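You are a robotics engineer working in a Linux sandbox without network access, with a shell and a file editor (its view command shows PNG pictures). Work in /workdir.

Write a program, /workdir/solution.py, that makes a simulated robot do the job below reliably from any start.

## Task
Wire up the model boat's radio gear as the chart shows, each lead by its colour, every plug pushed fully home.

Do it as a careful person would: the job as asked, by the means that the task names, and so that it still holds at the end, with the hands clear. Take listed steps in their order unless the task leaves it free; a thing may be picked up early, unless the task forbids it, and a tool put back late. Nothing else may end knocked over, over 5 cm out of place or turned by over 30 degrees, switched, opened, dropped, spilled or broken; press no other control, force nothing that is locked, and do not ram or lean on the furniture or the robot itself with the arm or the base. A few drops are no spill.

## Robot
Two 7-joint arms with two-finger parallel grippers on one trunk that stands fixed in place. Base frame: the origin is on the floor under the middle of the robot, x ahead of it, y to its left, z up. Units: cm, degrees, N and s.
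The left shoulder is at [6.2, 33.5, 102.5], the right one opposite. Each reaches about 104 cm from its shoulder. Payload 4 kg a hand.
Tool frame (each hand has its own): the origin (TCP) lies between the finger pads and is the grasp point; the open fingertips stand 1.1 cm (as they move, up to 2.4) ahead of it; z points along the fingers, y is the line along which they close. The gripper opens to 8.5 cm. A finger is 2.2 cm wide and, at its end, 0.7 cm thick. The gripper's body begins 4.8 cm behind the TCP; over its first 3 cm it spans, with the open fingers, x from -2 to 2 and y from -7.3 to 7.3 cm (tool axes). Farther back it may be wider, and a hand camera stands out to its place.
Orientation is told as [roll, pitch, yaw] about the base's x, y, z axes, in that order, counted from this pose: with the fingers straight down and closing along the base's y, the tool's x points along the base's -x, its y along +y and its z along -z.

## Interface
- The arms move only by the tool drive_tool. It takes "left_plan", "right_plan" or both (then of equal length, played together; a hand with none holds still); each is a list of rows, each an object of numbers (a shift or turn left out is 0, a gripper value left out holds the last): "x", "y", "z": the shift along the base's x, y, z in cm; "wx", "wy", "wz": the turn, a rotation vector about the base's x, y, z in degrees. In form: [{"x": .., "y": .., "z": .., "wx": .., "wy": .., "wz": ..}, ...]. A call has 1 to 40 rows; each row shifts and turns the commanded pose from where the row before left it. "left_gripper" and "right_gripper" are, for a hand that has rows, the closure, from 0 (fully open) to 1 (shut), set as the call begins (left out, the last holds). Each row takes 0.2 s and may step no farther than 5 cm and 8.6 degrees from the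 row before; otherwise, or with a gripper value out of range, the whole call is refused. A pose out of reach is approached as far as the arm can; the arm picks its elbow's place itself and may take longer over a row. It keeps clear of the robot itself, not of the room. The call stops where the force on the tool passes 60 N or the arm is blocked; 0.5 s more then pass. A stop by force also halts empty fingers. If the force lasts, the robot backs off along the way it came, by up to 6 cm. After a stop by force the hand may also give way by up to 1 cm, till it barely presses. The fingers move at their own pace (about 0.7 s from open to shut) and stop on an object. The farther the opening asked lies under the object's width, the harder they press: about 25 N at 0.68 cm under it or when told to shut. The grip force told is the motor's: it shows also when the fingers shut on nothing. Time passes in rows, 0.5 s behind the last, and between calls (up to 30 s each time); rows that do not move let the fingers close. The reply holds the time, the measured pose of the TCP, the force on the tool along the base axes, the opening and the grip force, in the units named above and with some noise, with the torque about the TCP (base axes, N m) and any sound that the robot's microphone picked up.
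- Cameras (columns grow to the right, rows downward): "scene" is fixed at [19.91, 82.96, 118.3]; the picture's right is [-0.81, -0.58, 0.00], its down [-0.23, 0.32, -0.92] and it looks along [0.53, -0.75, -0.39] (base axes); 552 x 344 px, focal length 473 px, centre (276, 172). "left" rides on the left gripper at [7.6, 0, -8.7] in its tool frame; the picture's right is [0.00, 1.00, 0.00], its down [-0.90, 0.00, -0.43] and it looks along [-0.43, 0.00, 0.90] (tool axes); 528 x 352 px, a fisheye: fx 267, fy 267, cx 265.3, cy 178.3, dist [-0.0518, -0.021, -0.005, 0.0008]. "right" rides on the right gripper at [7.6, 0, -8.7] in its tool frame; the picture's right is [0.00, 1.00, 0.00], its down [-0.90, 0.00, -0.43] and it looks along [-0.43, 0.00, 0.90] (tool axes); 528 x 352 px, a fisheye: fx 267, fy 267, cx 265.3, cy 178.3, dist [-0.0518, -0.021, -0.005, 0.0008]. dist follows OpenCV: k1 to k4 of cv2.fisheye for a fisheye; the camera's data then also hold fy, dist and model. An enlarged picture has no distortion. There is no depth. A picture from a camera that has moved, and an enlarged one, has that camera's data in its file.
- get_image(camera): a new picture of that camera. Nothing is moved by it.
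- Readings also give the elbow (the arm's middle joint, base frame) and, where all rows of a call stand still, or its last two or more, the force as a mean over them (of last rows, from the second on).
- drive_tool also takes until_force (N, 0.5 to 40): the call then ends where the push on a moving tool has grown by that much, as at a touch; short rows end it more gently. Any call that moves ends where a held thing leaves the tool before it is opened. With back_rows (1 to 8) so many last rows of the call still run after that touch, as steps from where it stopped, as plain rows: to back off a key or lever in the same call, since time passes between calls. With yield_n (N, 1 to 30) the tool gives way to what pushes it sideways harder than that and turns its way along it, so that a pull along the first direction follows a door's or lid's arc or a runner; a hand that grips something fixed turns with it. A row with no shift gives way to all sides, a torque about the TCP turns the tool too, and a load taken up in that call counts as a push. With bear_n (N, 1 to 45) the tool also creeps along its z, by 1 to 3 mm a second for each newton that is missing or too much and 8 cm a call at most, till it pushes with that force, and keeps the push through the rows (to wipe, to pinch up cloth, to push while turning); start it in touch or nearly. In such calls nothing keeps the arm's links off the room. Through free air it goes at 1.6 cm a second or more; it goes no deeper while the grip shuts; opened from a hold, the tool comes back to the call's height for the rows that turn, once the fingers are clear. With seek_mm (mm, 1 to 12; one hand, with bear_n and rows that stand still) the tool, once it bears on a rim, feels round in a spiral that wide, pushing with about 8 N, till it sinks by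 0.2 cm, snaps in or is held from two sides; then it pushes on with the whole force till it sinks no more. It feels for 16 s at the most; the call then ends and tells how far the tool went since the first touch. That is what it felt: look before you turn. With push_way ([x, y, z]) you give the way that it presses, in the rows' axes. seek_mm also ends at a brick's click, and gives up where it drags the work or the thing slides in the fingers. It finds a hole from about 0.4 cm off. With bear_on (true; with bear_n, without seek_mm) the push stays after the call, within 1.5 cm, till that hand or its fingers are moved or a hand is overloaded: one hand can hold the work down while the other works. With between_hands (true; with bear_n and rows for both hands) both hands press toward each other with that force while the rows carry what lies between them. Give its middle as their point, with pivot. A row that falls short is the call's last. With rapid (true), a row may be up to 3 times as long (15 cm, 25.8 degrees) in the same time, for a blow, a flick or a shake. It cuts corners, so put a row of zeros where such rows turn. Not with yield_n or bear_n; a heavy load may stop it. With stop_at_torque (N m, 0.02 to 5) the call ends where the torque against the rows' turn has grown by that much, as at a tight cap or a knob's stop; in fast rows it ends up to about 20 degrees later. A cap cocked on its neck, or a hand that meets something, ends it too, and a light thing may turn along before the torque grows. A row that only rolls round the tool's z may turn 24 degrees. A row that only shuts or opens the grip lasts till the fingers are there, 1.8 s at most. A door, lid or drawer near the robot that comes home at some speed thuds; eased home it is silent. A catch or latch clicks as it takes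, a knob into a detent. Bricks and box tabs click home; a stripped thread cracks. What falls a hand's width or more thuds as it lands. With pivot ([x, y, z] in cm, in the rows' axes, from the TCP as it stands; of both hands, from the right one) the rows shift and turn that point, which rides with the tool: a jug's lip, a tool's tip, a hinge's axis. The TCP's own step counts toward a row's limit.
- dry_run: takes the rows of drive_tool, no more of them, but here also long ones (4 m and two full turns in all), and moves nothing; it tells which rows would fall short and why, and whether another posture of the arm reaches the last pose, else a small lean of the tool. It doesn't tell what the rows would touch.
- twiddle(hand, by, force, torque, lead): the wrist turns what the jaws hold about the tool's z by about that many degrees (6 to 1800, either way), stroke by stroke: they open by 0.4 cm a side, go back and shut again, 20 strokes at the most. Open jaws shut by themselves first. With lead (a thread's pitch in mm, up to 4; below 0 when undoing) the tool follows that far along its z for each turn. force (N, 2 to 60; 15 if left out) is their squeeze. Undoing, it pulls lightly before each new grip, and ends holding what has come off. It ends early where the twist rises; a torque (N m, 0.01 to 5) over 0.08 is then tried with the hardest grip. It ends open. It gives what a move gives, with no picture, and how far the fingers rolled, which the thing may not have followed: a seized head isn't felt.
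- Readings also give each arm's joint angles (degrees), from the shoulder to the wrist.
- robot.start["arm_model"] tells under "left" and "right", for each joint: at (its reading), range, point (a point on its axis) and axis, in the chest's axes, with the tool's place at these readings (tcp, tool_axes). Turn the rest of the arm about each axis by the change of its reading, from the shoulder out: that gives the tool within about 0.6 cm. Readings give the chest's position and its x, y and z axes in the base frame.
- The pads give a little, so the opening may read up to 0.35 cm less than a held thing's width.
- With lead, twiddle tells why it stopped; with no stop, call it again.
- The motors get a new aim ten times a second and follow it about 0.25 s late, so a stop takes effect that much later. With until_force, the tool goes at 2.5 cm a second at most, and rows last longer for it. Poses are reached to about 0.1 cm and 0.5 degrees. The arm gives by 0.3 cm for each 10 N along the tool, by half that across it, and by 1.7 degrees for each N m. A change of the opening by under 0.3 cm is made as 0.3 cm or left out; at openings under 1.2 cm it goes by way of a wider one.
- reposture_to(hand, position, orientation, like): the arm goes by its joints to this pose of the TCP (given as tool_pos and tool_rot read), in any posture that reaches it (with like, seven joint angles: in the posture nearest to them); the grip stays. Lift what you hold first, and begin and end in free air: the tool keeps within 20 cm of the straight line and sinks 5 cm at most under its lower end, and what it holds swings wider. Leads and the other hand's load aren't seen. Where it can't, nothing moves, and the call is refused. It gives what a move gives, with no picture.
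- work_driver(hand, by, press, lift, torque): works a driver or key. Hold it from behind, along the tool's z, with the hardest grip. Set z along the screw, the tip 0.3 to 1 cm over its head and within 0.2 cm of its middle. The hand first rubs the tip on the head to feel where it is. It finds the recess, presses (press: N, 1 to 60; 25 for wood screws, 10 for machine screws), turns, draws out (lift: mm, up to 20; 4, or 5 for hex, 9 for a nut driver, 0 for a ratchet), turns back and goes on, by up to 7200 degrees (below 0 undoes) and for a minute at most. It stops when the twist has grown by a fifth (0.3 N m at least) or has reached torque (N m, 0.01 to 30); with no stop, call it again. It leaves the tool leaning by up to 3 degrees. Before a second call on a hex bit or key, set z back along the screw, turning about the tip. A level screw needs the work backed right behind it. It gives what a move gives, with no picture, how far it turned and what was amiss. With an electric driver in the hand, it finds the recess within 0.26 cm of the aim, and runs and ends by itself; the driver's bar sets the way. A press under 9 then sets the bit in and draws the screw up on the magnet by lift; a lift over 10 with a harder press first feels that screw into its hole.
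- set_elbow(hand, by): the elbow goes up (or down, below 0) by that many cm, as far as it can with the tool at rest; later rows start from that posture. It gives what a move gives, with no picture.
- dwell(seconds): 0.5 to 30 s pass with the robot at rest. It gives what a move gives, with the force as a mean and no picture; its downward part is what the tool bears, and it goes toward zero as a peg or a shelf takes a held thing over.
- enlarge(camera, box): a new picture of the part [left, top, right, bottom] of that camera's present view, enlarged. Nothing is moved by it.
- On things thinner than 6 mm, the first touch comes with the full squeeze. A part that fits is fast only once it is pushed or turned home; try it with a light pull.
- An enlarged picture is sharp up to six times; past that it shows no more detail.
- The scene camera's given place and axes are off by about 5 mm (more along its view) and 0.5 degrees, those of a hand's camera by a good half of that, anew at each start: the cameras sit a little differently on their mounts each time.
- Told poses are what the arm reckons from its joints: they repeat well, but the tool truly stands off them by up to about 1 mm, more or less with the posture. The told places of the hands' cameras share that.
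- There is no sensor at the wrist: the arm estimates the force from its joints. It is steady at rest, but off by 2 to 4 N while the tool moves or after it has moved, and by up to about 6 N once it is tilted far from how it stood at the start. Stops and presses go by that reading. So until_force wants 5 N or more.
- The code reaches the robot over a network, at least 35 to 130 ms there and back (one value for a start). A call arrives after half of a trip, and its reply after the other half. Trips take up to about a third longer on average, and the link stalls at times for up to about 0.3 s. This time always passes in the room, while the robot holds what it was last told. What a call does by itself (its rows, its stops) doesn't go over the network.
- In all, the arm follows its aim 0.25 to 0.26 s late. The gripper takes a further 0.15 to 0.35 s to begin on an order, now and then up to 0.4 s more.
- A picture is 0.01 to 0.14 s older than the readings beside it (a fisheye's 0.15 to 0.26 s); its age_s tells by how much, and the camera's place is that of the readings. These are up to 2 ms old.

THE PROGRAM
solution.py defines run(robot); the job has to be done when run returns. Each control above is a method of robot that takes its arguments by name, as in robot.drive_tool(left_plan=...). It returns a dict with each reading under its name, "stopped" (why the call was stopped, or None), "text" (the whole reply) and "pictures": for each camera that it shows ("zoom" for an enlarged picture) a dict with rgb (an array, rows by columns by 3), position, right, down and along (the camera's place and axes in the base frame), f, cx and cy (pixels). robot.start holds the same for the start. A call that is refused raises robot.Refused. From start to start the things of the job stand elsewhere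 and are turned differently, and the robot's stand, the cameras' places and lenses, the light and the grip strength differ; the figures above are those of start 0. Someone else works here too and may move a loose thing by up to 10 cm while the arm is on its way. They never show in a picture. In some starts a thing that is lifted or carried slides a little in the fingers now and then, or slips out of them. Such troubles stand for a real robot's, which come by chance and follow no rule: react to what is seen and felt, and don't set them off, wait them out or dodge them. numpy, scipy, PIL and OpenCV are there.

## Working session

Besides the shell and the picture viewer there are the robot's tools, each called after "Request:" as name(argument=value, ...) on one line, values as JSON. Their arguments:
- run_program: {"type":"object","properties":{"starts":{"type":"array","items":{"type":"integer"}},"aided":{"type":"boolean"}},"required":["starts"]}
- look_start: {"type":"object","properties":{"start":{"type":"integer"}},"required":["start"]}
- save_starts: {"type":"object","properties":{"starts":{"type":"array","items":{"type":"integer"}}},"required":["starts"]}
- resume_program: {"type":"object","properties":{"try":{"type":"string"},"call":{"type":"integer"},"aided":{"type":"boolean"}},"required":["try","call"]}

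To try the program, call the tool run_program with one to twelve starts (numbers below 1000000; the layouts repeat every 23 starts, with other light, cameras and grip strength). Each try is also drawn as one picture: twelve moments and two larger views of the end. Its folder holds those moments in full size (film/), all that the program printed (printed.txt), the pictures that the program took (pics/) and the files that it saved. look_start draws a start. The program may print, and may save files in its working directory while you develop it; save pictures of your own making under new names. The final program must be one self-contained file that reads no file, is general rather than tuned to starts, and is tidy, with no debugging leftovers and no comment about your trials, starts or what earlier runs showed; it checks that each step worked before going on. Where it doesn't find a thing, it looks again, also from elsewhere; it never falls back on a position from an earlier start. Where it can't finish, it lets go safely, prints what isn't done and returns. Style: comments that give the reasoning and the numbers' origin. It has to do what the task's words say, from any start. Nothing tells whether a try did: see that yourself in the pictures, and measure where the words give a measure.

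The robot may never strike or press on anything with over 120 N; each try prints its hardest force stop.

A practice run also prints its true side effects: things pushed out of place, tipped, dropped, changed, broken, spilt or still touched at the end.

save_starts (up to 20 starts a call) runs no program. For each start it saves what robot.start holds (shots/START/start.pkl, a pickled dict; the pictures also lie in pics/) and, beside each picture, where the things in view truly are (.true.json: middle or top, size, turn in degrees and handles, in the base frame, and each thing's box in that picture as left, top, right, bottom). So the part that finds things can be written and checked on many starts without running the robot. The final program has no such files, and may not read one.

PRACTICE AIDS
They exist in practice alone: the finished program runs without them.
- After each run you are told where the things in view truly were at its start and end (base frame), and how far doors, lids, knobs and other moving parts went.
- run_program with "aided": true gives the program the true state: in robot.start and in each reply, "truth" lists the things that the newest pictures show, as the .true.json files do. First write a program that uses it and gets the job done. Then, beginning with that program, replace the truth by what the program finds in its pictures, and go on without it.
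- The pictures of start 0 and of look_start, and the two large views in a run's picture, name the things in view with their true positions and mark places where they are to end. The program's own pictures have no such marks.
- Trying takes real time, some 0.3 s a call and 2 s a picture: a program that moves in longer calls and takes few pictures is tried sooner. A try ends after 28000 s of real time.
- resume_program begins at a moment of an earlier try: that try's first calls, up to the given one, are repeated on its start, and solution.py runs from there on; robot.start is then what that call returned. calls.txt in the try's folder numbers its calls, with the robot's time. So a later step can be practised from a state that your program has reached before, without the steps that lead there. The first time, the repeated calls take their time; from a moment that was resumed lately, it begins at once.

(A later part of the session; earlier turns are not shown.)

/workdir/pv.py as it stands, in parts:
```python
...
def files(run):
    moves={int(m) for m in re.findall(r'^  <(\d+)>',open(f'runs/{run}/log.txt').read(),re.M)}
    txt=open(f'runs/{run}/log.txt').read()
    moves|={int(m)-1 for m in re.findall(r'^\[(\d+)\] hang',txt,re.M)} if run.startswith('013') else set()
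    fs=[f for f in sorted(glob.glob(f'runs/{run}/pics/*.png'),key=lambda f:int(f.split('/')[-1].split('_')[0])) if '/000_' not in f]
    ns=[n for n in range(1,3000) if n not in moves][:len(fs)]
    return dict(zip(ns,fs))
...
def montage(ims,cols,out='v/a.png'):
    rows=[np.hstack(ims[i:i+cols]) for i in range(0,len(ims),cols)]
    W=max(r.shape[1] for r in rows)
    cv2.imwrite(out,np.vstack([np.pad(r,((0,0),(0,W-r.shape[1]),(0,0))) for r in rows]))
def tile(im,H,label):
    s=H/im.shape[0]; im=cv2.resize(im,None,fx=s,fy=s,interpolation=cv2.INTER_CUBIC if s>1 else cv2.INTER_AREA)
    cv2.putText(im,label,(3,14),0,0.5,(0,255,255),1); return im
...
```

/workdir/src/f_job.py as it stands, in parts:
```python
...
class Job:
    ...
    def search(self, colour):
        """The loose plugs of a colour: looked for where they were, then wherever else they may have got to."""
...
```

View /workdir/v/a.png

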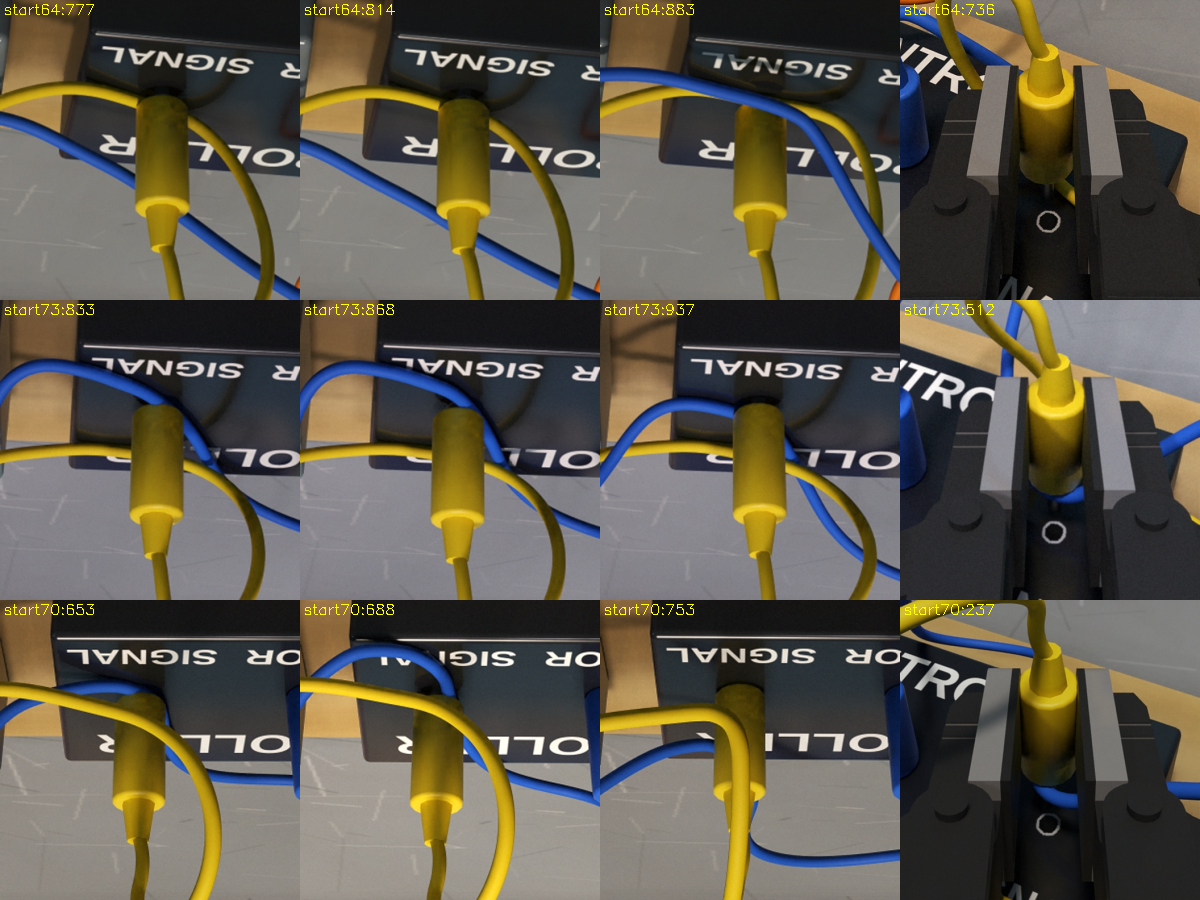

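```bash
cd /workdir && cat > v/stall.py <<'EOF'
import sys,re,glob,numpy as np; sys.path.insert(0,'.')
import pv,cv2
from collections import Counter
OVER={"CONTROLLER SIGNAL":("CONTROLLER MOTOR","MOTOR IN"),"MOTOR IN":("CONTROLLER SIGNAL","RECEIVER SPEED"),"RECEIVER LIGHT":("RECEIVER RUDDER","SERVO IN"),"SERVO IN":("RECEIVER LIGHT","MAST LIGHT IN")}
tot=Counter(); bad=Counter(); ims=[]
for pre in sys.argv[1:]:
  for f in sorted(glob.glob(f'runs/{pre}_*/log.txt')):
    run=f.split('/')[1]; L=[l for l in open(f) if not l.startswith('  <')]; sock=None; filled=set(); F=None
    for i,l in enumerate(L):
        m=re.search(r'CONNECT (\w+) ([A-Z ]+) (left|right)',l)
        if m: sock=m.group(2); hand=m.group(3)
        m=re.search(r'(REPLUG|LAYOUT) ([A-Z ]+[A-Z])',l)
        if m: sock=m.group(2); hand='?'; filled.discard(sock)
        if ' hole ' in l: n=int(re.search(r'\d+',l).group()); holeline=l
        if ' first ' in l:
            P=[]
            for x in L[i+1:i+7]:
                m=re.search(r'push (\S+( \S+)?) \[(.*?)\] ([\d.]+)',x)
                if m: P.append(('snap' in m.group(1),float(m.group(3).split()[2])))
                elif 'seek' not in x: break
            if not P: continue
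            mate=sum(s in filled for s in [s for p in __import__('itertools').chain([("BATTERY OUT", "FUSE IN"),("FUSE OUT", "CONTROLLER POWER"),("CONTROLLER MOTOR", "MOTOR IN"),("RECEIVER SPEED", "CONTROLLER SIGNAL"),("RECEIVER RUDDER", "SERVO IN"),("RECEIVER LIGHT", "MAST LIGHT IN")]) if sock in p for s in p])
            key=(sock,sock in OVER and all(s in filled for s in OVER[sock])); tot[key]+=1
            if not P[0][0]:
                bad[key]+=1; F=F or pv.files(run)
                print(run,n,sock,hand,'over' if key[1] else '','2nd' if mate else '1st',' '.join(f"{d:.2f}{'*'*s}" for s,d in P))
                ims.append(pv.tile(cv2.imread(F[n]),170,f'{run[1:3]}:{run[9:]}:{n}'))
            if any(s for s,d in P): filled.add(sock)
for k in sorted(tot): print(k,bad[k],'/',tot[k])
pv.montage(ims,7)
EOF
python3 v/stall.py 022 026 028 030
```

```text
022_start26 209 CONTROLLER MOTOR left  1st -0.92 -1.16*
022_start26 328 CONTROLLER SIGNAL right over 2nd -1.28 -1.29 -1.34
022_start37 922 MAST LIGHT IN right  2nd -1.12 -1.52*
026_start41 183 MAST LIGHT IN right  1st -1.08 -1.48*
026_start41 219 RECEIVER LIGHT right  2nd -1.12 -1.48*
026_start41 268 SERVO IN right over 1st -1.00 -1.05 -1.50*
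026_start42 625 RECEIVER LIGHT left over 1st -1.11 -1.49*
026_start44 213 MOTOR IN left  2nd -0.59 -0.63 -1.05*
026_start53 512 SERVO IN ? over 1st -1.37 -1.39 -1.47
026_start53 678 SERVO IN ? over 1st -0.73 -0.86 -1.37
026_start55 177 CONTROLLER MOTOR ?  1st -0.63 -1.04*
026_start55 214 MOTOR IN left  2nd -0.67 -1.05*
026_start55 750 FUSE OUT left  1st -0.63 -1.02*
026_start55 786 CONTROLLER POWER left  2nd -0.67 -1.04*
028_start46 89 MOTOR IN left  1st -0.66 -1.01*
028_start47 912 CONTROLLER SIGNAL right over 2nd -1.30 -1.31 -1.37*
028_start49 394 CONTROLLER SIGNAL right over 2nd -1.28 -1.27 -1.34
028_start50 629 CONTROLLER SIGNAL right over 2nd -1.28 -1.34*
028_start53 882 CONTROLLER SIGNAL left over 2nd -1.52 -1.82 -1.87
028_start56 482 FUSE OUT ?  1st -0.60 -0.58 -1.04*
028_start56 737 CONTROLLER SIGNAL left over 2nd -1.09 -1.09 -1.50*
028_start57 703 CONTROLLER POWER left  2nd -0.96 -0.95 -0.99*
028_start61 378 FUSE OUT left  1st -0.64 -1.04*
028_start61 414 CONTROLLER POWER left  2nd -0.65 -1.01*
030_start64 736 CONTROLLER SIGNAL right over 2nd -1.31 -1.39* -1.49*
030_start64 854 CONTROLLER SIGNAL ? over 2nd -1.30 -1.38 -1.56* -1.62*
030_start65 668 CONTROLLER SIGNAL left over 2nd -1.03 -1.05 -1.51* -1.51*
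030_start67 385 SERVO IN right  1st -1.03 -1.07 -1.26
030_start67 402 SERVO IN right  1st -1.03 -1.46* -1.49*
030_start67 443 RECEIVER RUDDER right  2nd -1.04 -1.05 -1.50* -1.52*
030_start67 497 RECEIVER SPEED right  1st -1.02 -1.09 -1.50* -1.46*
030_start67 742 RECEIVER LIGHT right over 1st -1.01 -1.04 -1.47* -1.51*
030_start67 796 MAST LIGHT IN right  2nd -1.06 -1.11 -1.49* -1.50*
030_start69 302 CONTROLLER SIGNAL left over 2nd -1.00 -1.04 -1.57* -1.58*
030_start70 237 CONTROLLER SIGNAL right over 2nd -1.28 -1.29 -1.32* -1.34*
030_start72 430 CONTROLLER SIGNAL right over 2nd -1.31 -1.33 -1.38
030_start73 512 CONTROLLER SIGNAL right over 2nd -1.45 -1.61 -1.86* -1.88*
030_start73 908 CONTROLLER SIGNAL ? over 2nd -1.28 -1.30 -1.35* -1.38*
('BATTERY OUT', False) 0 / 49
('CONTROLLER MOTOR', False) 2 / 60
('CONTROLLER POWER', False) 3 / 51
('CONTROLLER SIGNAL', False) 0 / 5
('CONTROLLER SIGNAL', True) 14 / 52
('FUSE IN', False) 0 / 57
('FUSE OUT', False) 3 / 53
('MAST LIGHT IN', False) 3 / 50
('MOTOR IN', False) 3 / 45
('MOTOR IN', True) 0 / 5
('RECEIVER LIGHT', False) 1 / 20
('RECEIVER LIGHT', True) 2 / 37
('RECEIVER RUDDER', False) 1 / 49
('RECEIVER SPEED', False) 1 / 64
('SERVO IN', False) 2 / 39
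('SERVO IN', True) 3 / 24
```

View /workdir/v/a.png

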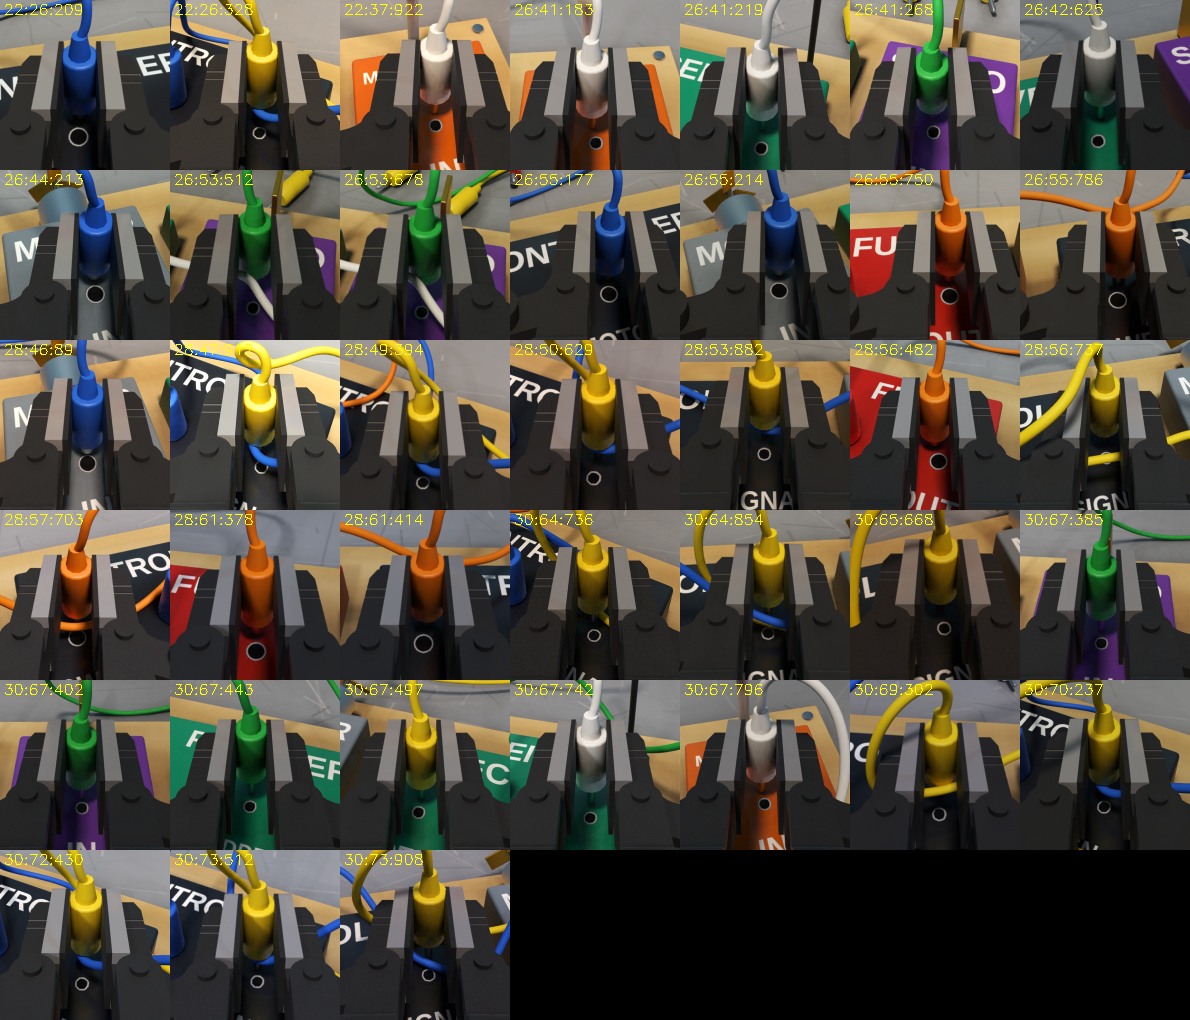

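```bash
cd /workdir && wc -l src/*.py && cat src/a_head.py
```

```text
   158 src/a_head.py
   198 src/b_view.py
   283 src/c_plugs.py
   191 src/d_arms.py
    35 src/dbg.py
   213 src/e_plan.py
   809 src/f_job.py
    18 src/t_cal.py
    27 src/t_exp.py
    24 src/t_force.py
    10 src/t_insp.py
    35 src/t_res.py
    13 src/t_run.py
  2014 total
"""Wire the model boat's radio gear: six leads, twelve plugs, twelve upright sockets.

The plugs lie flat and the sockets face up.  A hand therefore takes a plug from
above, with its camera on the cord's side, and swings forward by a right angle: the
pin then points down and the camera sees pin and socket between the fingers.

Units: cm, degrees, N.  Places are in the base frame unless said otherwise.
"""
from collections import Counter, namedtuple
from contextlib import contextmanager, suppress

import cv2
import numpy as np
from scipy.optimize import least_squares
from scipy.spatial import cKDTree
from scipy.spatial.transform import Rotation

# ---------------------------------------------------------------- the gear

# The wiring chart, row by row.
CHART = {
    "red": ("BATTERY OUT", "FUSE IN"),
    "orange": ("FUSE OUT", "CONTROLLER POWER"),
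    "blue": ("CONTROLLER MOTOR", "MOTOR IN"),
    "yellow": ("RECEIVER SPEED", "CONTROLLER SIGNAL"),
    "green": ("RECEIVER RUDDER", "SERVO IN"),
    "white": ("RECEIVER LIGHT", "MAST LIGHT IN"),
}
POWER_LEADS = ("red", "orange", "blue")  # thick, short pins; the others have thin, long ones

# Hues of the coloured leads, from and to, in degrees.  The board's wood (40) lies between orange and yellow.
HUES = {"red": (-8, 10), "orange": (17, 33), "yellow": (44, 72), "green": (112, 144), "blue": (205, 237)}
# A plug, measured in close pictures: a barrel, with a strain relief behind it and a pin before it.
BARREL_RADIUS, BARREL_HALF, RELIEF_END = 0.65, 1.3, 2.3
PIN_LENGTH = {True: 1.0, False: 1.4}  # power, signal
PIN_RIMS = {True: ((2.14, 0.27), (2.27, 0.2)), False: ((2.57, 0.16), (2.77, 0.05))}  # place and radius where its taper begins and ends
# Share of a plug's outline that has to show: where one is expected, with a cord on it, by itself.
PLUG_SEEN, PLUG_LIKELY, PLUG_SURE = 0.3, 0.42, 0.75
CROSSED = 0.2  # with more than this share of cord under the fingertips, it may be caught with the plug
SLACK_REACH = 20.0  # this far from its plugged-in mate a plug is neither pulled nor pushed by the stiff cord
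# Plugging in one end swings the other sideways and rolls it toward the board.  Unless it lies this far behind
# the sockets and this far from that socket, it ends against the board's edge, where no finger fits.
CLEAR_BEHIND, CLEAR_REACH = 14.3, 17.8
HANG_HEIGHT, HANG_OUT = 32.0, 6.0  # held this high by one plug, a lead hangs free; its other plug this far out
LOOP_REACH, LOOP_HEIGHT = 11.0, 14.0  # a wired lead's loop hangs out this far at most, and can be drawn up this high
# The force reading is off by up to 4 N in motion: a touch has to be more, a bump in free air much more.
TOUCH, BUMP = 7.0, 14.0
PUSH = 21.0  # a plug snaps home at less; the barrel slides in a weak grip at about 29 N
HOLD_SEEN, HOLD_CLEAR = 0.38, 0.5  # scores of a plug in the fingers: the least, and one with no cord across its pin
SEAT_SEEN, SEAT_CLEAR = 0.3, 0.38  # the same for a plug in its socket, whose pin does not show
PROUD = 0.18  # a plug that seems to stand this much too high is not home; the measure is good to about 0.1

# Before giving up: rounds over all leads, attempts at a lead in each, seconds in all.
LAPS, ATTEMPTS, PATIENCE = 8, 8, 6000.0

# The board's own frame has its origin on the table under MOTOR IN, y along the row of
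# sockets toward the battery and x toward the back.  Its measures are triangulated from
# close pictures.  Sockets: y, height of the rim.
SOCKETS = {
    "BATTERY OUT": (34.35, 4.3), "FUSE IN": (26.9, 3.9), "FUSE OUT": (22.5, 3.9),
    "CONTROLLER POWER": (16.2, 3.9), "CONTROLLER MOTOR": (11.8, 3.9),
    "CONTROLLER SIGNAL": (7.4, 3.9), "MOTOR IN": (0.0, 4.3), "RECEIVER SPEED": (-7.5, 3.65),
    "RECEIVER RUDDER": (-11.9, 3.65), "RECEIVER LIGHT": (-16.3, 3.65),
    "SERVO IN": (-23.6, 4.25), "MAST LIGHT IN": (-32.1, 3.9),
}
LEAD_OF = {socket: colour for colour, pair in CHART.items() for socket in pair}
# Modules: middle y, half width, height, hue (None for the black and the grey one).
MODULES = [(34.35, 3.2, 4.2, 221), (24.7, 4.3, 3.8, 2), (11.8, 6.5, 3.8, None), (0.0, 3.2, 4.2, None),
           (-11.9, 6.5, 3.55, 150), (-23.6, 3.2, 4.15, 275), (-32.1, 3.2, 3.8, 22)]
MODULE_X, BOARD_BACK = (-2.8, 4.2), 7.8
# All that stands on the table here, as boxes: x from, to, y from, to, height.
FIXTURES = [(*MODULE_X, y - half, y + half, top) for y, half, top, _ in MODULES] + [
    (-3.3, BOARD_BACK, -36.6, 38.8, 1.1),  # the board itself
    (3.6, 8.4, -1.8, 1.8, 5.0),       # motor and propeller
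    (4.2, 5.0, -17.7, -16.9, 10.0),   # aerial
    (3.6, 7.6, -24.4, -22.8, 5.4),    # rudder
    (4.5, 6.1, -32.9, -31.3, 8.6)]    # mast lamp
CHART_FOOT, CHART_HALF, CHART_SLOPE = 29.3, 22.0, 1.73  # it leans back by 30 degrees
RING_HEIGHT = 0.1  # of a socket over its module
HOLE_RADIUS = {True: 0.325, False: 0.235}  # to the bright ring; power, signal

# ---------------------------------------------------------------- the hand

HANDS = ("left", "right")
SIDE = {"left": 1, "right": -1}
UP = np.array([0.0, 0.0, 1.0])
CAMERA_AT = np.array([7.63, 0.0, -8.67])  # tool frame, from the pictures' data
# Lines of sight: to the middle of the picture's part above the fingers, and between their open tips.
ABOVE_FINGERS, BETWEEN_FINGERS = np.array([-0.22, 0.0, 0.975]), np.array([-0.64, 0.0, 0.768])
# Parts of a hand's picture: all above the fingers, a plug just ahead of them, a plug in them.
WIDE_BOX, CLOSE_BOX, HAND_BOX = [145, 0, 385, 240], [185, 110, 345, 270], [205, 175, 325, 295]
FINGERTIP, PAD_HALF = 2.4, 1.1  # the nearly shut fingers' end ahead of the TCP, and half their width
WRIST_TO_TCP = 31.0  # from the arm model
ARM_LENGTH = 72.8    # shoulder to wrist is 73.5 when stretched; keep a little bend
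ARM_FOLDED = 25.2    # shoulder to wrist with the elbow at its end
YAW_RANGE = 168.0    # about the arm's bearing; the last joint ends at 175
WIDEST_REACH = 55.0  # across from its shoulder, at which a hand can still come square at a socket
APPROACH_GAP = 2.5
DEEPEST = 0.8        # the fingertips go no farther than this past a plug's axis
CARRY_HEIGHT = 13.3  # over the table: the pin clears the aerial
GIVE = 0.047         # cm for each N by which the arm gives at the fingertips
# Tilts of the fingers toward the pin.  Under 6 degrees the hand would meet the table's edge when it is at
# a socket; over 33 the barrel hides the hole from the camera.  Most plugs lie too far off for such a
# tilt.  Down to -16 the pads still cover the barrel, which can then be swivelled in them.
LEAST_TILT, GOOD_TILT, BEST_TILT, MOST_TILT = -16.0, 6.0, 15.0, 33.0
# What it costs to take a plug at each tilt: nothing, a swivel, or laying it down nearer and starting over.
TILT_COST = {14: 0, 10: 0.5, 18: 1, 22: 3, 4: 5, 0: 5, -4: 5.5, -8: 6, -12: 7, -15: 8,
             -20: 18, -24: 19, -28: 20, -32: 22, 28: 9}
UPRIGHT = 88.5       # a plug's pitch over its socket: a push tips the hand by the rest


def unit(v):
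    return v / np.linalg.norm(v, axis=-1, keepdims=True)


def wrap(angle):
    return (angle + 180.0) % 360.0 - 180.0


def heading(angle):
    """Level unit vector(s) at this angle from the x axis."""
    a = np.radians(angle)
    return np.stack([np.cos(a), np.sin(a), np.zeros_like(a)], -1)


def bearing(v):
    return np.degrees(np.arctan2(v[..., 1], v[..., 0]))


def ramp(x, low, high):
    return np.clip((x - low) / (high - low), 0.0, 1.0)


def lattice(*axes):
    """All combinations of these values, one to a row."""
    return np.stack(np.meshgrid(*axes), -1).reshape(-1, len(axes))


def tool_axes(yaw, lean):
    """Tool axes (columns) with the jaws closing level.

    At lean 0 the fingers point down and the camera stands out toward `yaw`;
    at lean 90 the fingers point toward `yaw` and the camera is on top.
    """
    ahead, a = heading(yaw), np.radians(lean)
    x = np.cos(a) * ahead + np.sin(a) * UP
    z = np.sin(a) * ahead - np.cos(a) * UP
    return np.stack([x, np.cross(z, x), z], 1)


def closure(gap):
    """Gripper value for an opening: it reads 8.5 at 0, 0.77 at 0.9, and is linear between."""
    return float(np.interp(gap, [0.0, 0.77, 1.68, 4.27, 8.5], [1.0, 0.9, 0.8, 0.5, 0.0]))


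class Setback(Exception):
    """A step did not work out; the job goes on from a fresh look."""
```

```bash
cd /workdir && sed -n 1,420p src/f_job.py
```

```text
# ---------------------------------------------------------------- the job

# A way to take a plug to a socket.  `crossed`: share of cord under the fingertips; `too_far`: it has to be brought
# nearer first; `in_danger`: its mate, if that would roll against the board.
Option = namedtuple("Option", "cost crossed hand plug hold socket too_far in_danger")


class Job:
    def __init__(self, robot):
        self.arms = Arms(robot)
        self.board = self.planner = None
        self.hand = None     # the hand that is out over the table; the other waits at its side
        self.filled = set()  # sockets with their plug in
        self.redone = Counter()  # socket: how often its plug has been seen to, since one last came loose
        self.checked = False     # all plugs have been seen to be home, and none touched since
        self.last_seen = {}  # colour: where its loose plugs were
        self.views = []      # of the latest look
        self.height_errors = {hand: [] for hand in HANDS}
        self.tried = Counter()  # (colour, way of going about it): how often, since that lead last got further
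        self.chance = np.random.default_rng(0)  # so that a second attempt differs from the first

    def missing(self, colour):
        return [s for s in CHART[colour] if s not in self.filled]

    def attempt(self, step, *arguments):
        """Try a step and pass on its result.  After a setback, let go and get clear."""
        try:
            return step(*arguments)
        except Setback as setback:
            print("setback:", setback)
            note("SETBACK", setback)  #DBG
            with suppress(Setback):
                self.recover()

    def wire(self):
        """Lead by lead, since half a lead lies in the others' way; then see that all are still in."""
        for _ in range(3):
            if self.planner is None:
                self.attempt(self.get_bearings)
        if self.planner is None:
            return
        order = self.attempt(self.survey) or list(CHART)
        note("ORDER", order)  #DBG
        for lap in range(LAPS):
            for colour in order:
                for _ in range(ATTEMPTS):
                    if not self.missing(colour) or self.arms.reading["clock"] > PATIENCE:
                        break
                    later = self.attempt(self.work_on, colour, lap == 0)
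                    if "pop" in self.arms.heard:
                        note("POP")  #DBG
                        self.attempt(self.mend, colour)
                    if later:
                        break
            self.checked = len(self.filled) == len(SOCKETS) and self.attempt(self.inspect)
            if self.checked or self.arms.reading["clock"] > PATIENCE:
                return

    # ------------------------------------------------------------ looking

    def get_bearings(self):
        """Find the board, and calibrate both hand cameras on its sockets."""
        arms = self.arms
        arms.move({h: [(np.array([52.0, 26.0 * SIDE[h], 104.0]), arms.yaw[h], 0.0)] for h in HANDS}, gap=8.5)
        for hand in HANDS:
            arms.settle_posture(hand)
        board = find_board([View(arms.call("get_image", camera="scene")["pictures"]["scene"])] + [arms.picture(h) for h in HANDS])
        if board is None:
            raise Setback("the board is not in sight")
        # Turning the hand tells the camera's sideways errors from the board's place; leaning it, the others.
        shots, turn = [], {h: np.sign(arms.yaw[h]) for h in HANDS}
        for yaw, lean, y in ((150, 0, 24), (90, 0, 22), (30, 0, 20), (-70, -8, 20), (-70, 38, 16), (0, 30, 16), (40, 35, 20)):
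            arms.move({h: [looking_at(board.to_base([0, y * SIDE[h], 4]), 24, yaw * turn[h], lean)] for h in HANDS})
            shots += [(h, arms.picture(h, WIDE_BOX)) for h in HANDS]
        self.board, arms.mounts, counts = calibrate(shots, board)
        note("views", counts)  #DBG
        if min(counts.values()) < 3:
            raise Setback("the sockets do not show well enough")
        arms.move({h: [looking_at(self.board.to_base([17, 30 * SIDE[h], 0]), 36, 0, 26)] for h in HANDS})
        arms.gains = {h: table_gain(arms.picture(h, WIDE_BOX), self.board) for h in HANDS}
        self.planner = Planner(arms, self.board, self.filled)
        keep("cal", dict(board=self.board.pose, mounts=arms.mounts, gains=arms.gains))  #DBG

    def bring_out(self, hand):
        if hand != self.hand:
            self.park([h for h in HANDS if h != hand])
            self.hand = hand

    def park(self, hands):
        """Take these hands to their own sides, high up and out of each other's way."""
        arms = self.arms
        places = {h: (np.array([50.0, 52.0 * SIDE[h], self.board.table + 30]), 0.0, 10.0) for h in hands}
        for _ in range(3):
            away = [h for h in hands if not arms.is_at(h, places[h])]
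            if not away:
                return
            arms.move({h: [raised(arms.pose(h), max(0.0, self.board.table + 24 - arms.tcp(h)[2])), places[h]] for h in away})
            for hand in away:
                if not arms.is_at(hand, places[hand]) and arms.tcp(hand)[2] > self.board.table + 15:
                    arms.reposture(hand, places[hand])
        raise Setback("a hand does not get out of the way")

    def hand_for(self, spot):
        """Bring out a hand that can look at `spot`."""
        if self.hand is None or spot[1] * SIDE[self.hand] < -6:
            self.bring_out("left" if spot[1] > 0 else "right")
        return self.hand

    def picture_from(self, spot, half, offset, height):
        """A picture of `spot` from this high over it, shifted by `offset` (outward, leftward)."""
        arms, hand = self.arms, self.hand_for(spot)
        yaw = 0.6 * arms.outward(hand, spot)
        eye = spot + offset[0] * heading(yaw) + offset[1] * heading(yaw + 90) + height * UP
        arms.move({hand: [looking_at(eye, 0.0, yaw, 20.0)]}, gap=8.5)
        arms.settle_posture(hand)
        return arms.picture_of(hand, spot, half)

    def look(self, spot, half):
        """The loose plugs within `half` of `spot`, from three views some 35 degrees apart."""
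        board = self.board
        spot = np.r_[spot[:2], board.table + 1.0]
        self.views = [self.picture_from(spot, half, offset, 26.0 + 0.4 * half) for offset in ((-10, 0), (2, 9), (2, -9))]
        # An arm's small errors of angle make all that it sees up to 0.4 cm too high or too low.  Plugs that lie flat tell by how much.
        errors = self.height_errors[self.hand]
        error = np.median(errors or [0.0])
        for view in self.views:
            view.at = view.at - error * UP
        plugs = []
        for colour in CHART:
            loose = len(self.missing(colour))
            found = [p for p in (find_plugs(colour, self.views, board, spot, half) if loose else [])
                     if all(np.linalg.norm(p.at - board.socket(s) - BARREL_HALF * UP) > 1.5 for s in self.filled)]
            if found: note("  ", colour, *[f"{p.score:.2f}{(p.pose - [0, 0, board.table, 0, 0]).round(1)}" for p in found[:3]])  #DBG
            found = [p for p in found if believable(p, self.views, board)][:loose]
            if len(found) == loose > 0 or (found and colour not in self.last_seen):
                self.last_seen[colour] = np.mean([p.at for p in found], axis=0)
            plugs += found
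        heights = [p.at[2] + error - board.table - BARREL_RADIUS for p in plugs if p.score > PLUG_SURE and abs(p.pitch) < 4]
        errors += [h for h in heights if abs(h) < 0.6]
        self.planner.loose = [settle(p, board, np.median(errors or [0.0]) - error) for p in plugs]
        keep("look", dict(hand=self.hand, spot=spot, half=half, error=error))  #DBG
        return self.planner.loose

    def survey(self):
        """Look along the table behind the board.

        Returns the colours, those first that lie nearest to a socket of theirs: they are plugged
        without being dragged across others, and make room for the rest.
        """
        for y in (28.0, 2.0, -22.0):
            self.look(self.board.to_base([15.0, y, 0.0]), 19.0)

        def way(colour):
            seen = self.last_seen.get(colour)
            return np.inf if seen is None else min(abs(self.board.to_board(seen)[1] - SOCKETS[s][0]) for s in CHART[colour])

        return sorted(CHART, key=way)

    def cords(self, spot, half, heights, but=None):
        """Where cords run in the latest views, as a tree of places (x, y)."""
        return cKDTree(np.concatenate([cord_points(c, self.views, spot, half, heights) for c in CHART if c != but]))

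    def crossed(self, plug):
        """Share of cord under the fingertips, if they were to take this plug."""
        return clutter(plug, self.cords(plug.at, 3.5, plug.at[2] + np.arange(-0.45, 2.1, 0.4)))

    def study(self, colour, spot):
        """The loose plugs of a colour at `spot`, from views that have them near the middle."""
        for _ in range(2):
            plugs = [p for p in self.look(spot, 12.5) if p.colour == colour]
            central = [p for p in plugs if np.linalg.norm((p.at - spot)[:2]) < 9.5]
            if central or not plugs:
                return central
            spot = plugs[0].at
        return []

    def search(self, colour):
        """The loose plugs of a colour: looked for where they were, then wherever else they may have got to."""
        board, anchor = self.board, self.anchor(colour)
        plugs = self.study(colour, self.last_seen[colour]) if colour in self.last_seen else []
        middle = np.mean([SOCKETS[s][0] for s in CHART[colour]]) if anchor is None else board.to_board(anchor)[1]
        spots = [(14, 0), (13, 20), (13, -20)]
        if anchor is None:
            spots += [(14, 42), (14, -42), (14, 64), (14, -64), (0, 0), (0, 24), (0, -24)]
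        for x, y in spots:
            if not plugs and abs(middle + y) < 58:
                rough = [p.at for p in self.look(board.to_base([x, np.clip(middle + y, -46, 46), 0]), 19.0) if p.colour == colour]
                plugs = rough and self.study(colour, np.mean(rough, axis=0) if np.ptp(rough, axis=0).max() < 13 else rough[0])
        return plugs

    def anchor(self, colour):
        """The tail of this lead's plug that is already in, or None."""
        return next((self.board.socket(s) + (BARREL_HALF + RELIEF_END) * UP for s in CHART[colour] if s in self.filled), None)

    # ------------------------------------------------------------ one plug

    def work_on(self, colour, may_wait):
        """Take one step with this lead.  Returns True if it had better wait till the others are out of its way.

        Of the ways that are open, the plainest is taken; each time that one is tried it counts for less.
        """
        plugs, empty = self.search(colour), self.missing(colour)
        full = [s for s in CHART[colour] if s in self.filled]
        options = [option for plug in plugs for option in self.ways_to_take(plug)]
        tidy = [option for option in options if option.crossed < CROSSED]
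        begun = full or any(count for (lead, _), count in self.tried.items() if lead == colour)
        if not tidy and may_wait and not begun:
            note("WAIT", colour)  #DBG
            return True
        ways = {}  # name: drawback, step
        if options:
            ways["take"] = 0.0 if tidy else 2.2, lambda: self.connect(min(tidy or options, key=lambda option: option.cost))
        if plugs:
            ways["fetch"] = 1.6, lambda: self.fetch(plugs[self.tried[colour, "fetch"] % len(plugs)])
        if full:
            ways["lay out"] = 1.1, lambda: self.lay_out(full[0], plugs)
        if not plugs:  # a plug that does not lie about may stand in its socket
            for socket in set(empty) - self.open_holes(empty):
                ways[socket] = 1.0, lambda socket=socket: self.replug(socket)
        if not ways:
            raise Setback(f"no {colour} plug is to be seen")
        name = min(ways, key=lambda name: ways[name][0] + self.tried[colour, name] * (1.0 if name == "take" else 1.5))
        self.tried[colour, name] += 1
        ways[name][1]()
        return False

    def ways_to_take(self, plug):
        """With which hand and hold this plug can be taken to which socket, and what speaks against each."""
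        arms, planner, board = self.arms, self.planner, self.board
        crossed = self.crossed(plug)
        mate = next((p for p in planner.loose if p.colour == plug.colour and p is not plug), None)
        for hand in HANDS:
            cost, hold = planner.best_hold(hand, plug)
            note("  option", hand, plug.pose, hold and (hold.tilt, hold.at), round(cost, 1), "clutter", round(crossed, 2))  #DBG
            for socket in self.missing(plug.colour) if hold else ():
                across = abs(board.socket(socket)[1] - arms.shoulder[hand][1])
                too_far = across > WIDEST_REACH or hold.tilt < LEAST_TILT
                rolls = mate is not None and not planner.stays_clear(mate, socket)
                # The nearer socket first: the other plug is then dragged least.
                total = (cost + 60 * crossed + 0.1 * across + 30 * (across > WIDEST_REACH) + 6 * rolls
                         + 0.4 * np.linalg.norm(plug.at - board.socket(socket)) + 5 * self.tried[plug.colour, "to " + socket]
                         + 4 * self.tried[plug.colour, "take"] * self.chance.random())
                yield Option(total, crossed, hand, plug, hold, socket, too_far, mate if rolls else None)

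    def connect(self, option):
        """Take a plug to its socket, unless it or its mate has to be put in a better place first."""
        _, _, hand, plug, hold, socket, too_far, in_danger = option
        colour = plug.colour
        if too_far:
            return self.shift(hand, plug, hold, self.free_place(plug, lambda place: self.can_lay(hand, plug, hold, place)))
        if in_danger and not self.tried[colour, "make way"] and self.make_way(in_danger, socket, hand):
            return
        note("CONNECT", colour, socket, hand, plug.pose, hold.tilt, truth_of(colour))  #DBG
        self.tried[colour, "to " + socket] += 1
        self.bring_out(hand)
        others = [p.at for p in self.planner.loose if p.colour == colour and np.linalg.norm(p.at - plug.at) > 1.0]
        with self.putting_back(plug, hold):
            self.deliver(colour, self.pick_up(plug, hold), socket)
        self.tried = Counter({key: count for key, count in self.tried.items() if key[0] != colour})
        for at in others:  # the stiff cord has drawn it toward the board
            self.last_seen[colour] = at - 2.5 * self.board.axes[:, 0]

    def make_way(self, plug, socket, hand):
        """Move this plug back, so that it stays off the board when its mate goes into that socket; False if that is not easy."""
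        holds = {h: self.planner.best_hold(h, plug, {-15: 0, -12: 1, -20: 2}) for h in HANDS}
        hand = min(HANDS, key=lambda h: holds[h][0] + 3 * (h != hand) + 0.2 * abs(plug.at[1] - self.arms.shoulder[h][1]))
        hold = holds[hand][1]
        if hold is None or self.crossed(plug) > CROSSED:
            return False
        try:  # a longer move would drag the whole lead
            laid = self.free_place(plug, lambda place: np.linalg.norm(place.at - plug.at) < 10
                                   and self.planner.stays_clear(place, socket, 1.8) and self.can_lay(hand, plug, hold, place))
        except Setback:
            return False
        self.tried.update({(plug.colour, "make way"): 1, (plug.colour, "take"): -1})
        self.shift(hand, plug, hold, laid)
        return True

    def deliver(self, colour, hold, socket, upright=False):
        """Bring the held plug upright, unless it is already, and plug it in."""
        planner, board, hand = self.planner, self.board, self.hand
        anchor, y = self.anchor(colour), SOCKETS[socket][0]
        if anchor is not None:  # turn it toward the other end, where the cord has most slack
            y += 0.3 * (board.to_board(anchor)[1] - y)
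        start, turning = self.arms.pose(hand), board.to_base([9.0, y, CARRY_HEIGHT])
        self.carry(colour, raised(start, 2.0), (np.r_[(0.8 * start[0] + 0.2 * turning)[:2], turning[2]], *start[1:]))
        # A cord that lies across the socket stays behind if the plug comes down to one side of it.
        sides = [0.0, -2.5, 3.0, -3.5]
        for _ in range(8):
            if not sides or not hold.is_firm() or not LEAST_TILT - 8 < hold.tilt < MOST_TILT:
                break
            if hold.tilt < GOOD_TILT:
                tip, yaw, lean = planner.wall(hand, colour, hold, y, anchor)
                note("  wall", board.to_board(tip), round(yaw), lean)  #DBG
                high = hold.on_tip(colour, np.r_[(tip + 1.2 * heading(yaw))[:2], board.table + CARRY_HEIGHT - 2.5], yaw, lean)
                self.swing(hold, turning, high, upright)
                hold = self.swivel(colour, hold, tip, yaw, lean)
                self.carry(colour, high)
            else:
                yaw = planner.socket_yaw(hand, socket, hold)
                over = board.to_base([max(sides[0], 2.0), SOCKETS[socket][0], CARRY_HEIGHT + abs(sides[0])])
                self.swing(hold, turning, hold.pose(over, yaw, UPRIGHT), upright)
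                hold = self.check_hold(colour, hold)
                if hold.is_firm() and GOOD_TILT <= hold.tilt < MOST_TILT:
                    hold, hole = self.feel_module(colour, hold, socket, yaw, sides.pop(0))
                    if (hole is not None or len(sides) < 2) and self.plug_in(colour, hold, board.socket(socket) if hole is None else hole, yaw):
                        self.filled.add(socket)
                        self.let_go()
                        return self.rise()
                    self.carry(colour, raised(self.arms.pose(hand), 4.0))
            upright = True
        raise Setback(f"the {colour} plug does not go into {socket}")

    def holding(self):
        return abs(self.arms.gap(self.hand) - 2 * BARREL_RADIUS) < 0.2

    def carry(self, colour, *poses, step=2.0, **options):
        self.arms.go(self.hand, *poses, step=step, **options)
        if not self.holding():
            raise Setback(f"the {colour} plug slipped out")

    def lower(self, pose, beyond, start=0.4):
        """Go straight down to `pose` or a little beyond, till something is touched; returns how far above it that was."""
        arms, hand = self.arms, self.hand
        path = [raised(pose, min(start, arms.tcp(hand)[2] - pose[0][2])), raised(pose, -beyond)]
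        if arms.move({hand: path}, step=0.25, until_force=TOUCH):
            arms.step(hand, [0.05 * UP])
        return arms.tcp(hand)[2] - pose[0][2]

    def hover(self, pose, **options):
        """Come down to just short of a grasp.  Where a loop may hang over it, come in low from behind, which pushes that aside."""
        arms, behind = self.arms, self.planner.past_loops(pose)
        short = raised(pose, 1.8) if behind else drawn_back(pose, 3.5)
        if behind: note("  behind", round(behind, 1))  #DBG
        entry = short[0] + behind * self.board.axes[:, 0], *short[1:]
        high = max(2.0, self.board.table + CARRY_HEIGHT + 4 - entry[0][2])
        arms.go(self.hand, raised(entry, high + 3), raised(entry, high - 5 * (high > 7)), **options)
        arms.go(self.hand, entry, short, step=0.5, until_force=BUMP)

    def pick_up(self, plug, hold):
        """Grasp a plug that lies about and lift it; returns how it lies in the fingers."""
        arms, planner, hand = self.arms, self.planner, self.hand
        beside = Hold(hold.at * [1, 0, 1] + [0, np.clip(hold.at[1], -0.45, 0.45), 0], hold.tilt)
        self.hover(planner.grasp(hand, plug, beside), gap=APPROACH_GAP)
        # One view does not tell the height, so that is kept.
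        seen = fit_plug(plug, [arms.picture(hand, CLOSE_BOX)], [0.4, 0.4, 0.0, 6.0, 0.0])
        note("  close", round(seen.score, 2), seen.pose - plug.pose)  #DBG
        if seen.score < PLUG_SEEN:
            raise Setback(f"the {plug.colour} plug is not where it was")
        pose = planner.grasp(hand, seen, beside)
        arms.go(hand, drawn_back(pose, 1.8), step=0.5, until_force=BUMP)
        beyond = 0.3 * (hold.pivot[2] > FINGERTIP - DEEPEST + 0.01)  # feel for the table, if it is that near
        above = self.lower(pose, beyond)
        if abs(hold.at[1]) > 0.5 and above < 1.5:
            pose = planner.grasp(hand, seen, hold)
            arms.move({hand: [raised(pose, max(above, 0.0) + 0.05)]}, step=0.25, until_force=BUMP)
            above = self.lower(pose, beyond)
        note("  touch", round(above, 2))  #DBG
        if above > 0.4:
            raise Setback("something is in the fingers' way")
        arms.grip(hand, 0.0)
        if not self.holding():
            raise Setback("the fingers did not close on the barrel")
        # Up to 1 mm is the error of the table's height; more is something under a fingertip.
        hold = Hold.of(Plug(plug.colour, seen.pose + [0, 0, np.clip(above, -0.1, 0.1), 0, 0]), arms.pose(hand))
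        planner.loose = [p for p in planner.loose if np.linalg.norm(p.at - plug.at) > 1.0]
        pose = arms.pose(hand)
        self.carry(plug.colour, raised(pose, 3.0), step=0.5, until_force=BUMP)
        if self.tried[plug.colour, "caught"] < 2 and overlaid(plug.colour, hold, arms.pose(hand), arms.picture(hand, HAND_BOX)):
            self.tried[plug.colour, "caught"] += 1
            self.lower(pose, 0.2)
            arms.grip(hand, APPROACH_GAP)
            raise Setback(f"another cord is caught with the {plug.colour} plug")
        return self.check_hold(plug.colour, hold)

    def check_hold(self, colour, hold):
        """See how the plug lies in the fingers; returns `hold` itself if that does not show."""
        arms, hand, shots = self.arms, self.hand, []
        while True:
            if not self.holding():
                raise Setback(f"the {colour} plug slipped out")
            shots.append((arms.pose(hand), arms.picture(hand, HAND_BOX)))
            seen, score = find_hold(colour, hold, shots, 30)
            note("  hold", round(score, 2), hold.at, round(hold.tilt, 1), "=>", seen.at, round(seen.tilt, 1), truth_hold(colour, shots[-1][0]))  #DBG
            keep("hold", dict(colour=colour, hand=hand, at=hold.at, tilt=hold.tilt, pose=shots[-1][0]))  #DBG
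            if len(shots) == 3 or (score > HOLD_SEEN and abs(seen.tilt - hold.tilt) < 8 and abs(seen.ahead - hold.ahead) < 0.35):
                return seen if score > HOLD_SEEN else hold
            # An edge behind the plug, such as the aerial's, can mislead.  It shifts when the hand does.
            sideways = 0.8 * arms.axes(hand)[:, 1] * (arms.tcp(hand)[2] > self.board.table + 10)
            arms.step(hand, [(sideways + UP) / 2] * 2 + [()] * 2)

    def swing(self, hold, turning, pose, leaning):
        """Swing the hand forward at `turning`, unless it is already leaning, and go on to `pose`.

        The wrist goes through its stretched position on the way.  It does so without flipping
        if the hand swings in the arm's own plane, with the elbow up.
        """
        arms, hand = self.arms, self.hand
        outward = arms.outward(hand, turning)
        for _ in range(3):
            if not leaning:
                arms.go(hand, hold.pose(turning, outward, 8 + hold.tilt), step=2.0)
                arms.settle_posture(hand)
                arms.call("set_elbow", hand=hand, by=30)
            if arms.pose(hand)[2] < 55:
                arms.move({hand: [hold.pose(turning - 2 * heading(outward), outward, 60 + hold.tilt)]}, step=2.0)
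            arms.move({hand: [pose]}, step=2.0)
            if arms.is_at(hand, pose) and abs(arms.pose(hand)[2] - pose[2]) < 3 and abs(arms.joints(hand)[4]) < 145:
                return
            note("  flipped", arms.joints(hand))  #DBG
            leaning = False
        raise Setback(f"the {hand} wrist does not come round")

    def swivel(self, colour, hold, tip, yaw, lean):
        """Set the pin against a module's back and push on till the plug has turned in the pads to a good tilt."""
        arms, hand, board, ahead = self.arms, self.hand, self.board, heading(yaw)
        self.carry(colour, *[hold.on_tip(colour, tip + off * ahead, yaw, lean) for off in (1.2, 0.5)], step=0.5, until_force=BUMP)
        # Turned far, the barrel works toward the pads' end, where it gives all at once; more so with a long pin.
```

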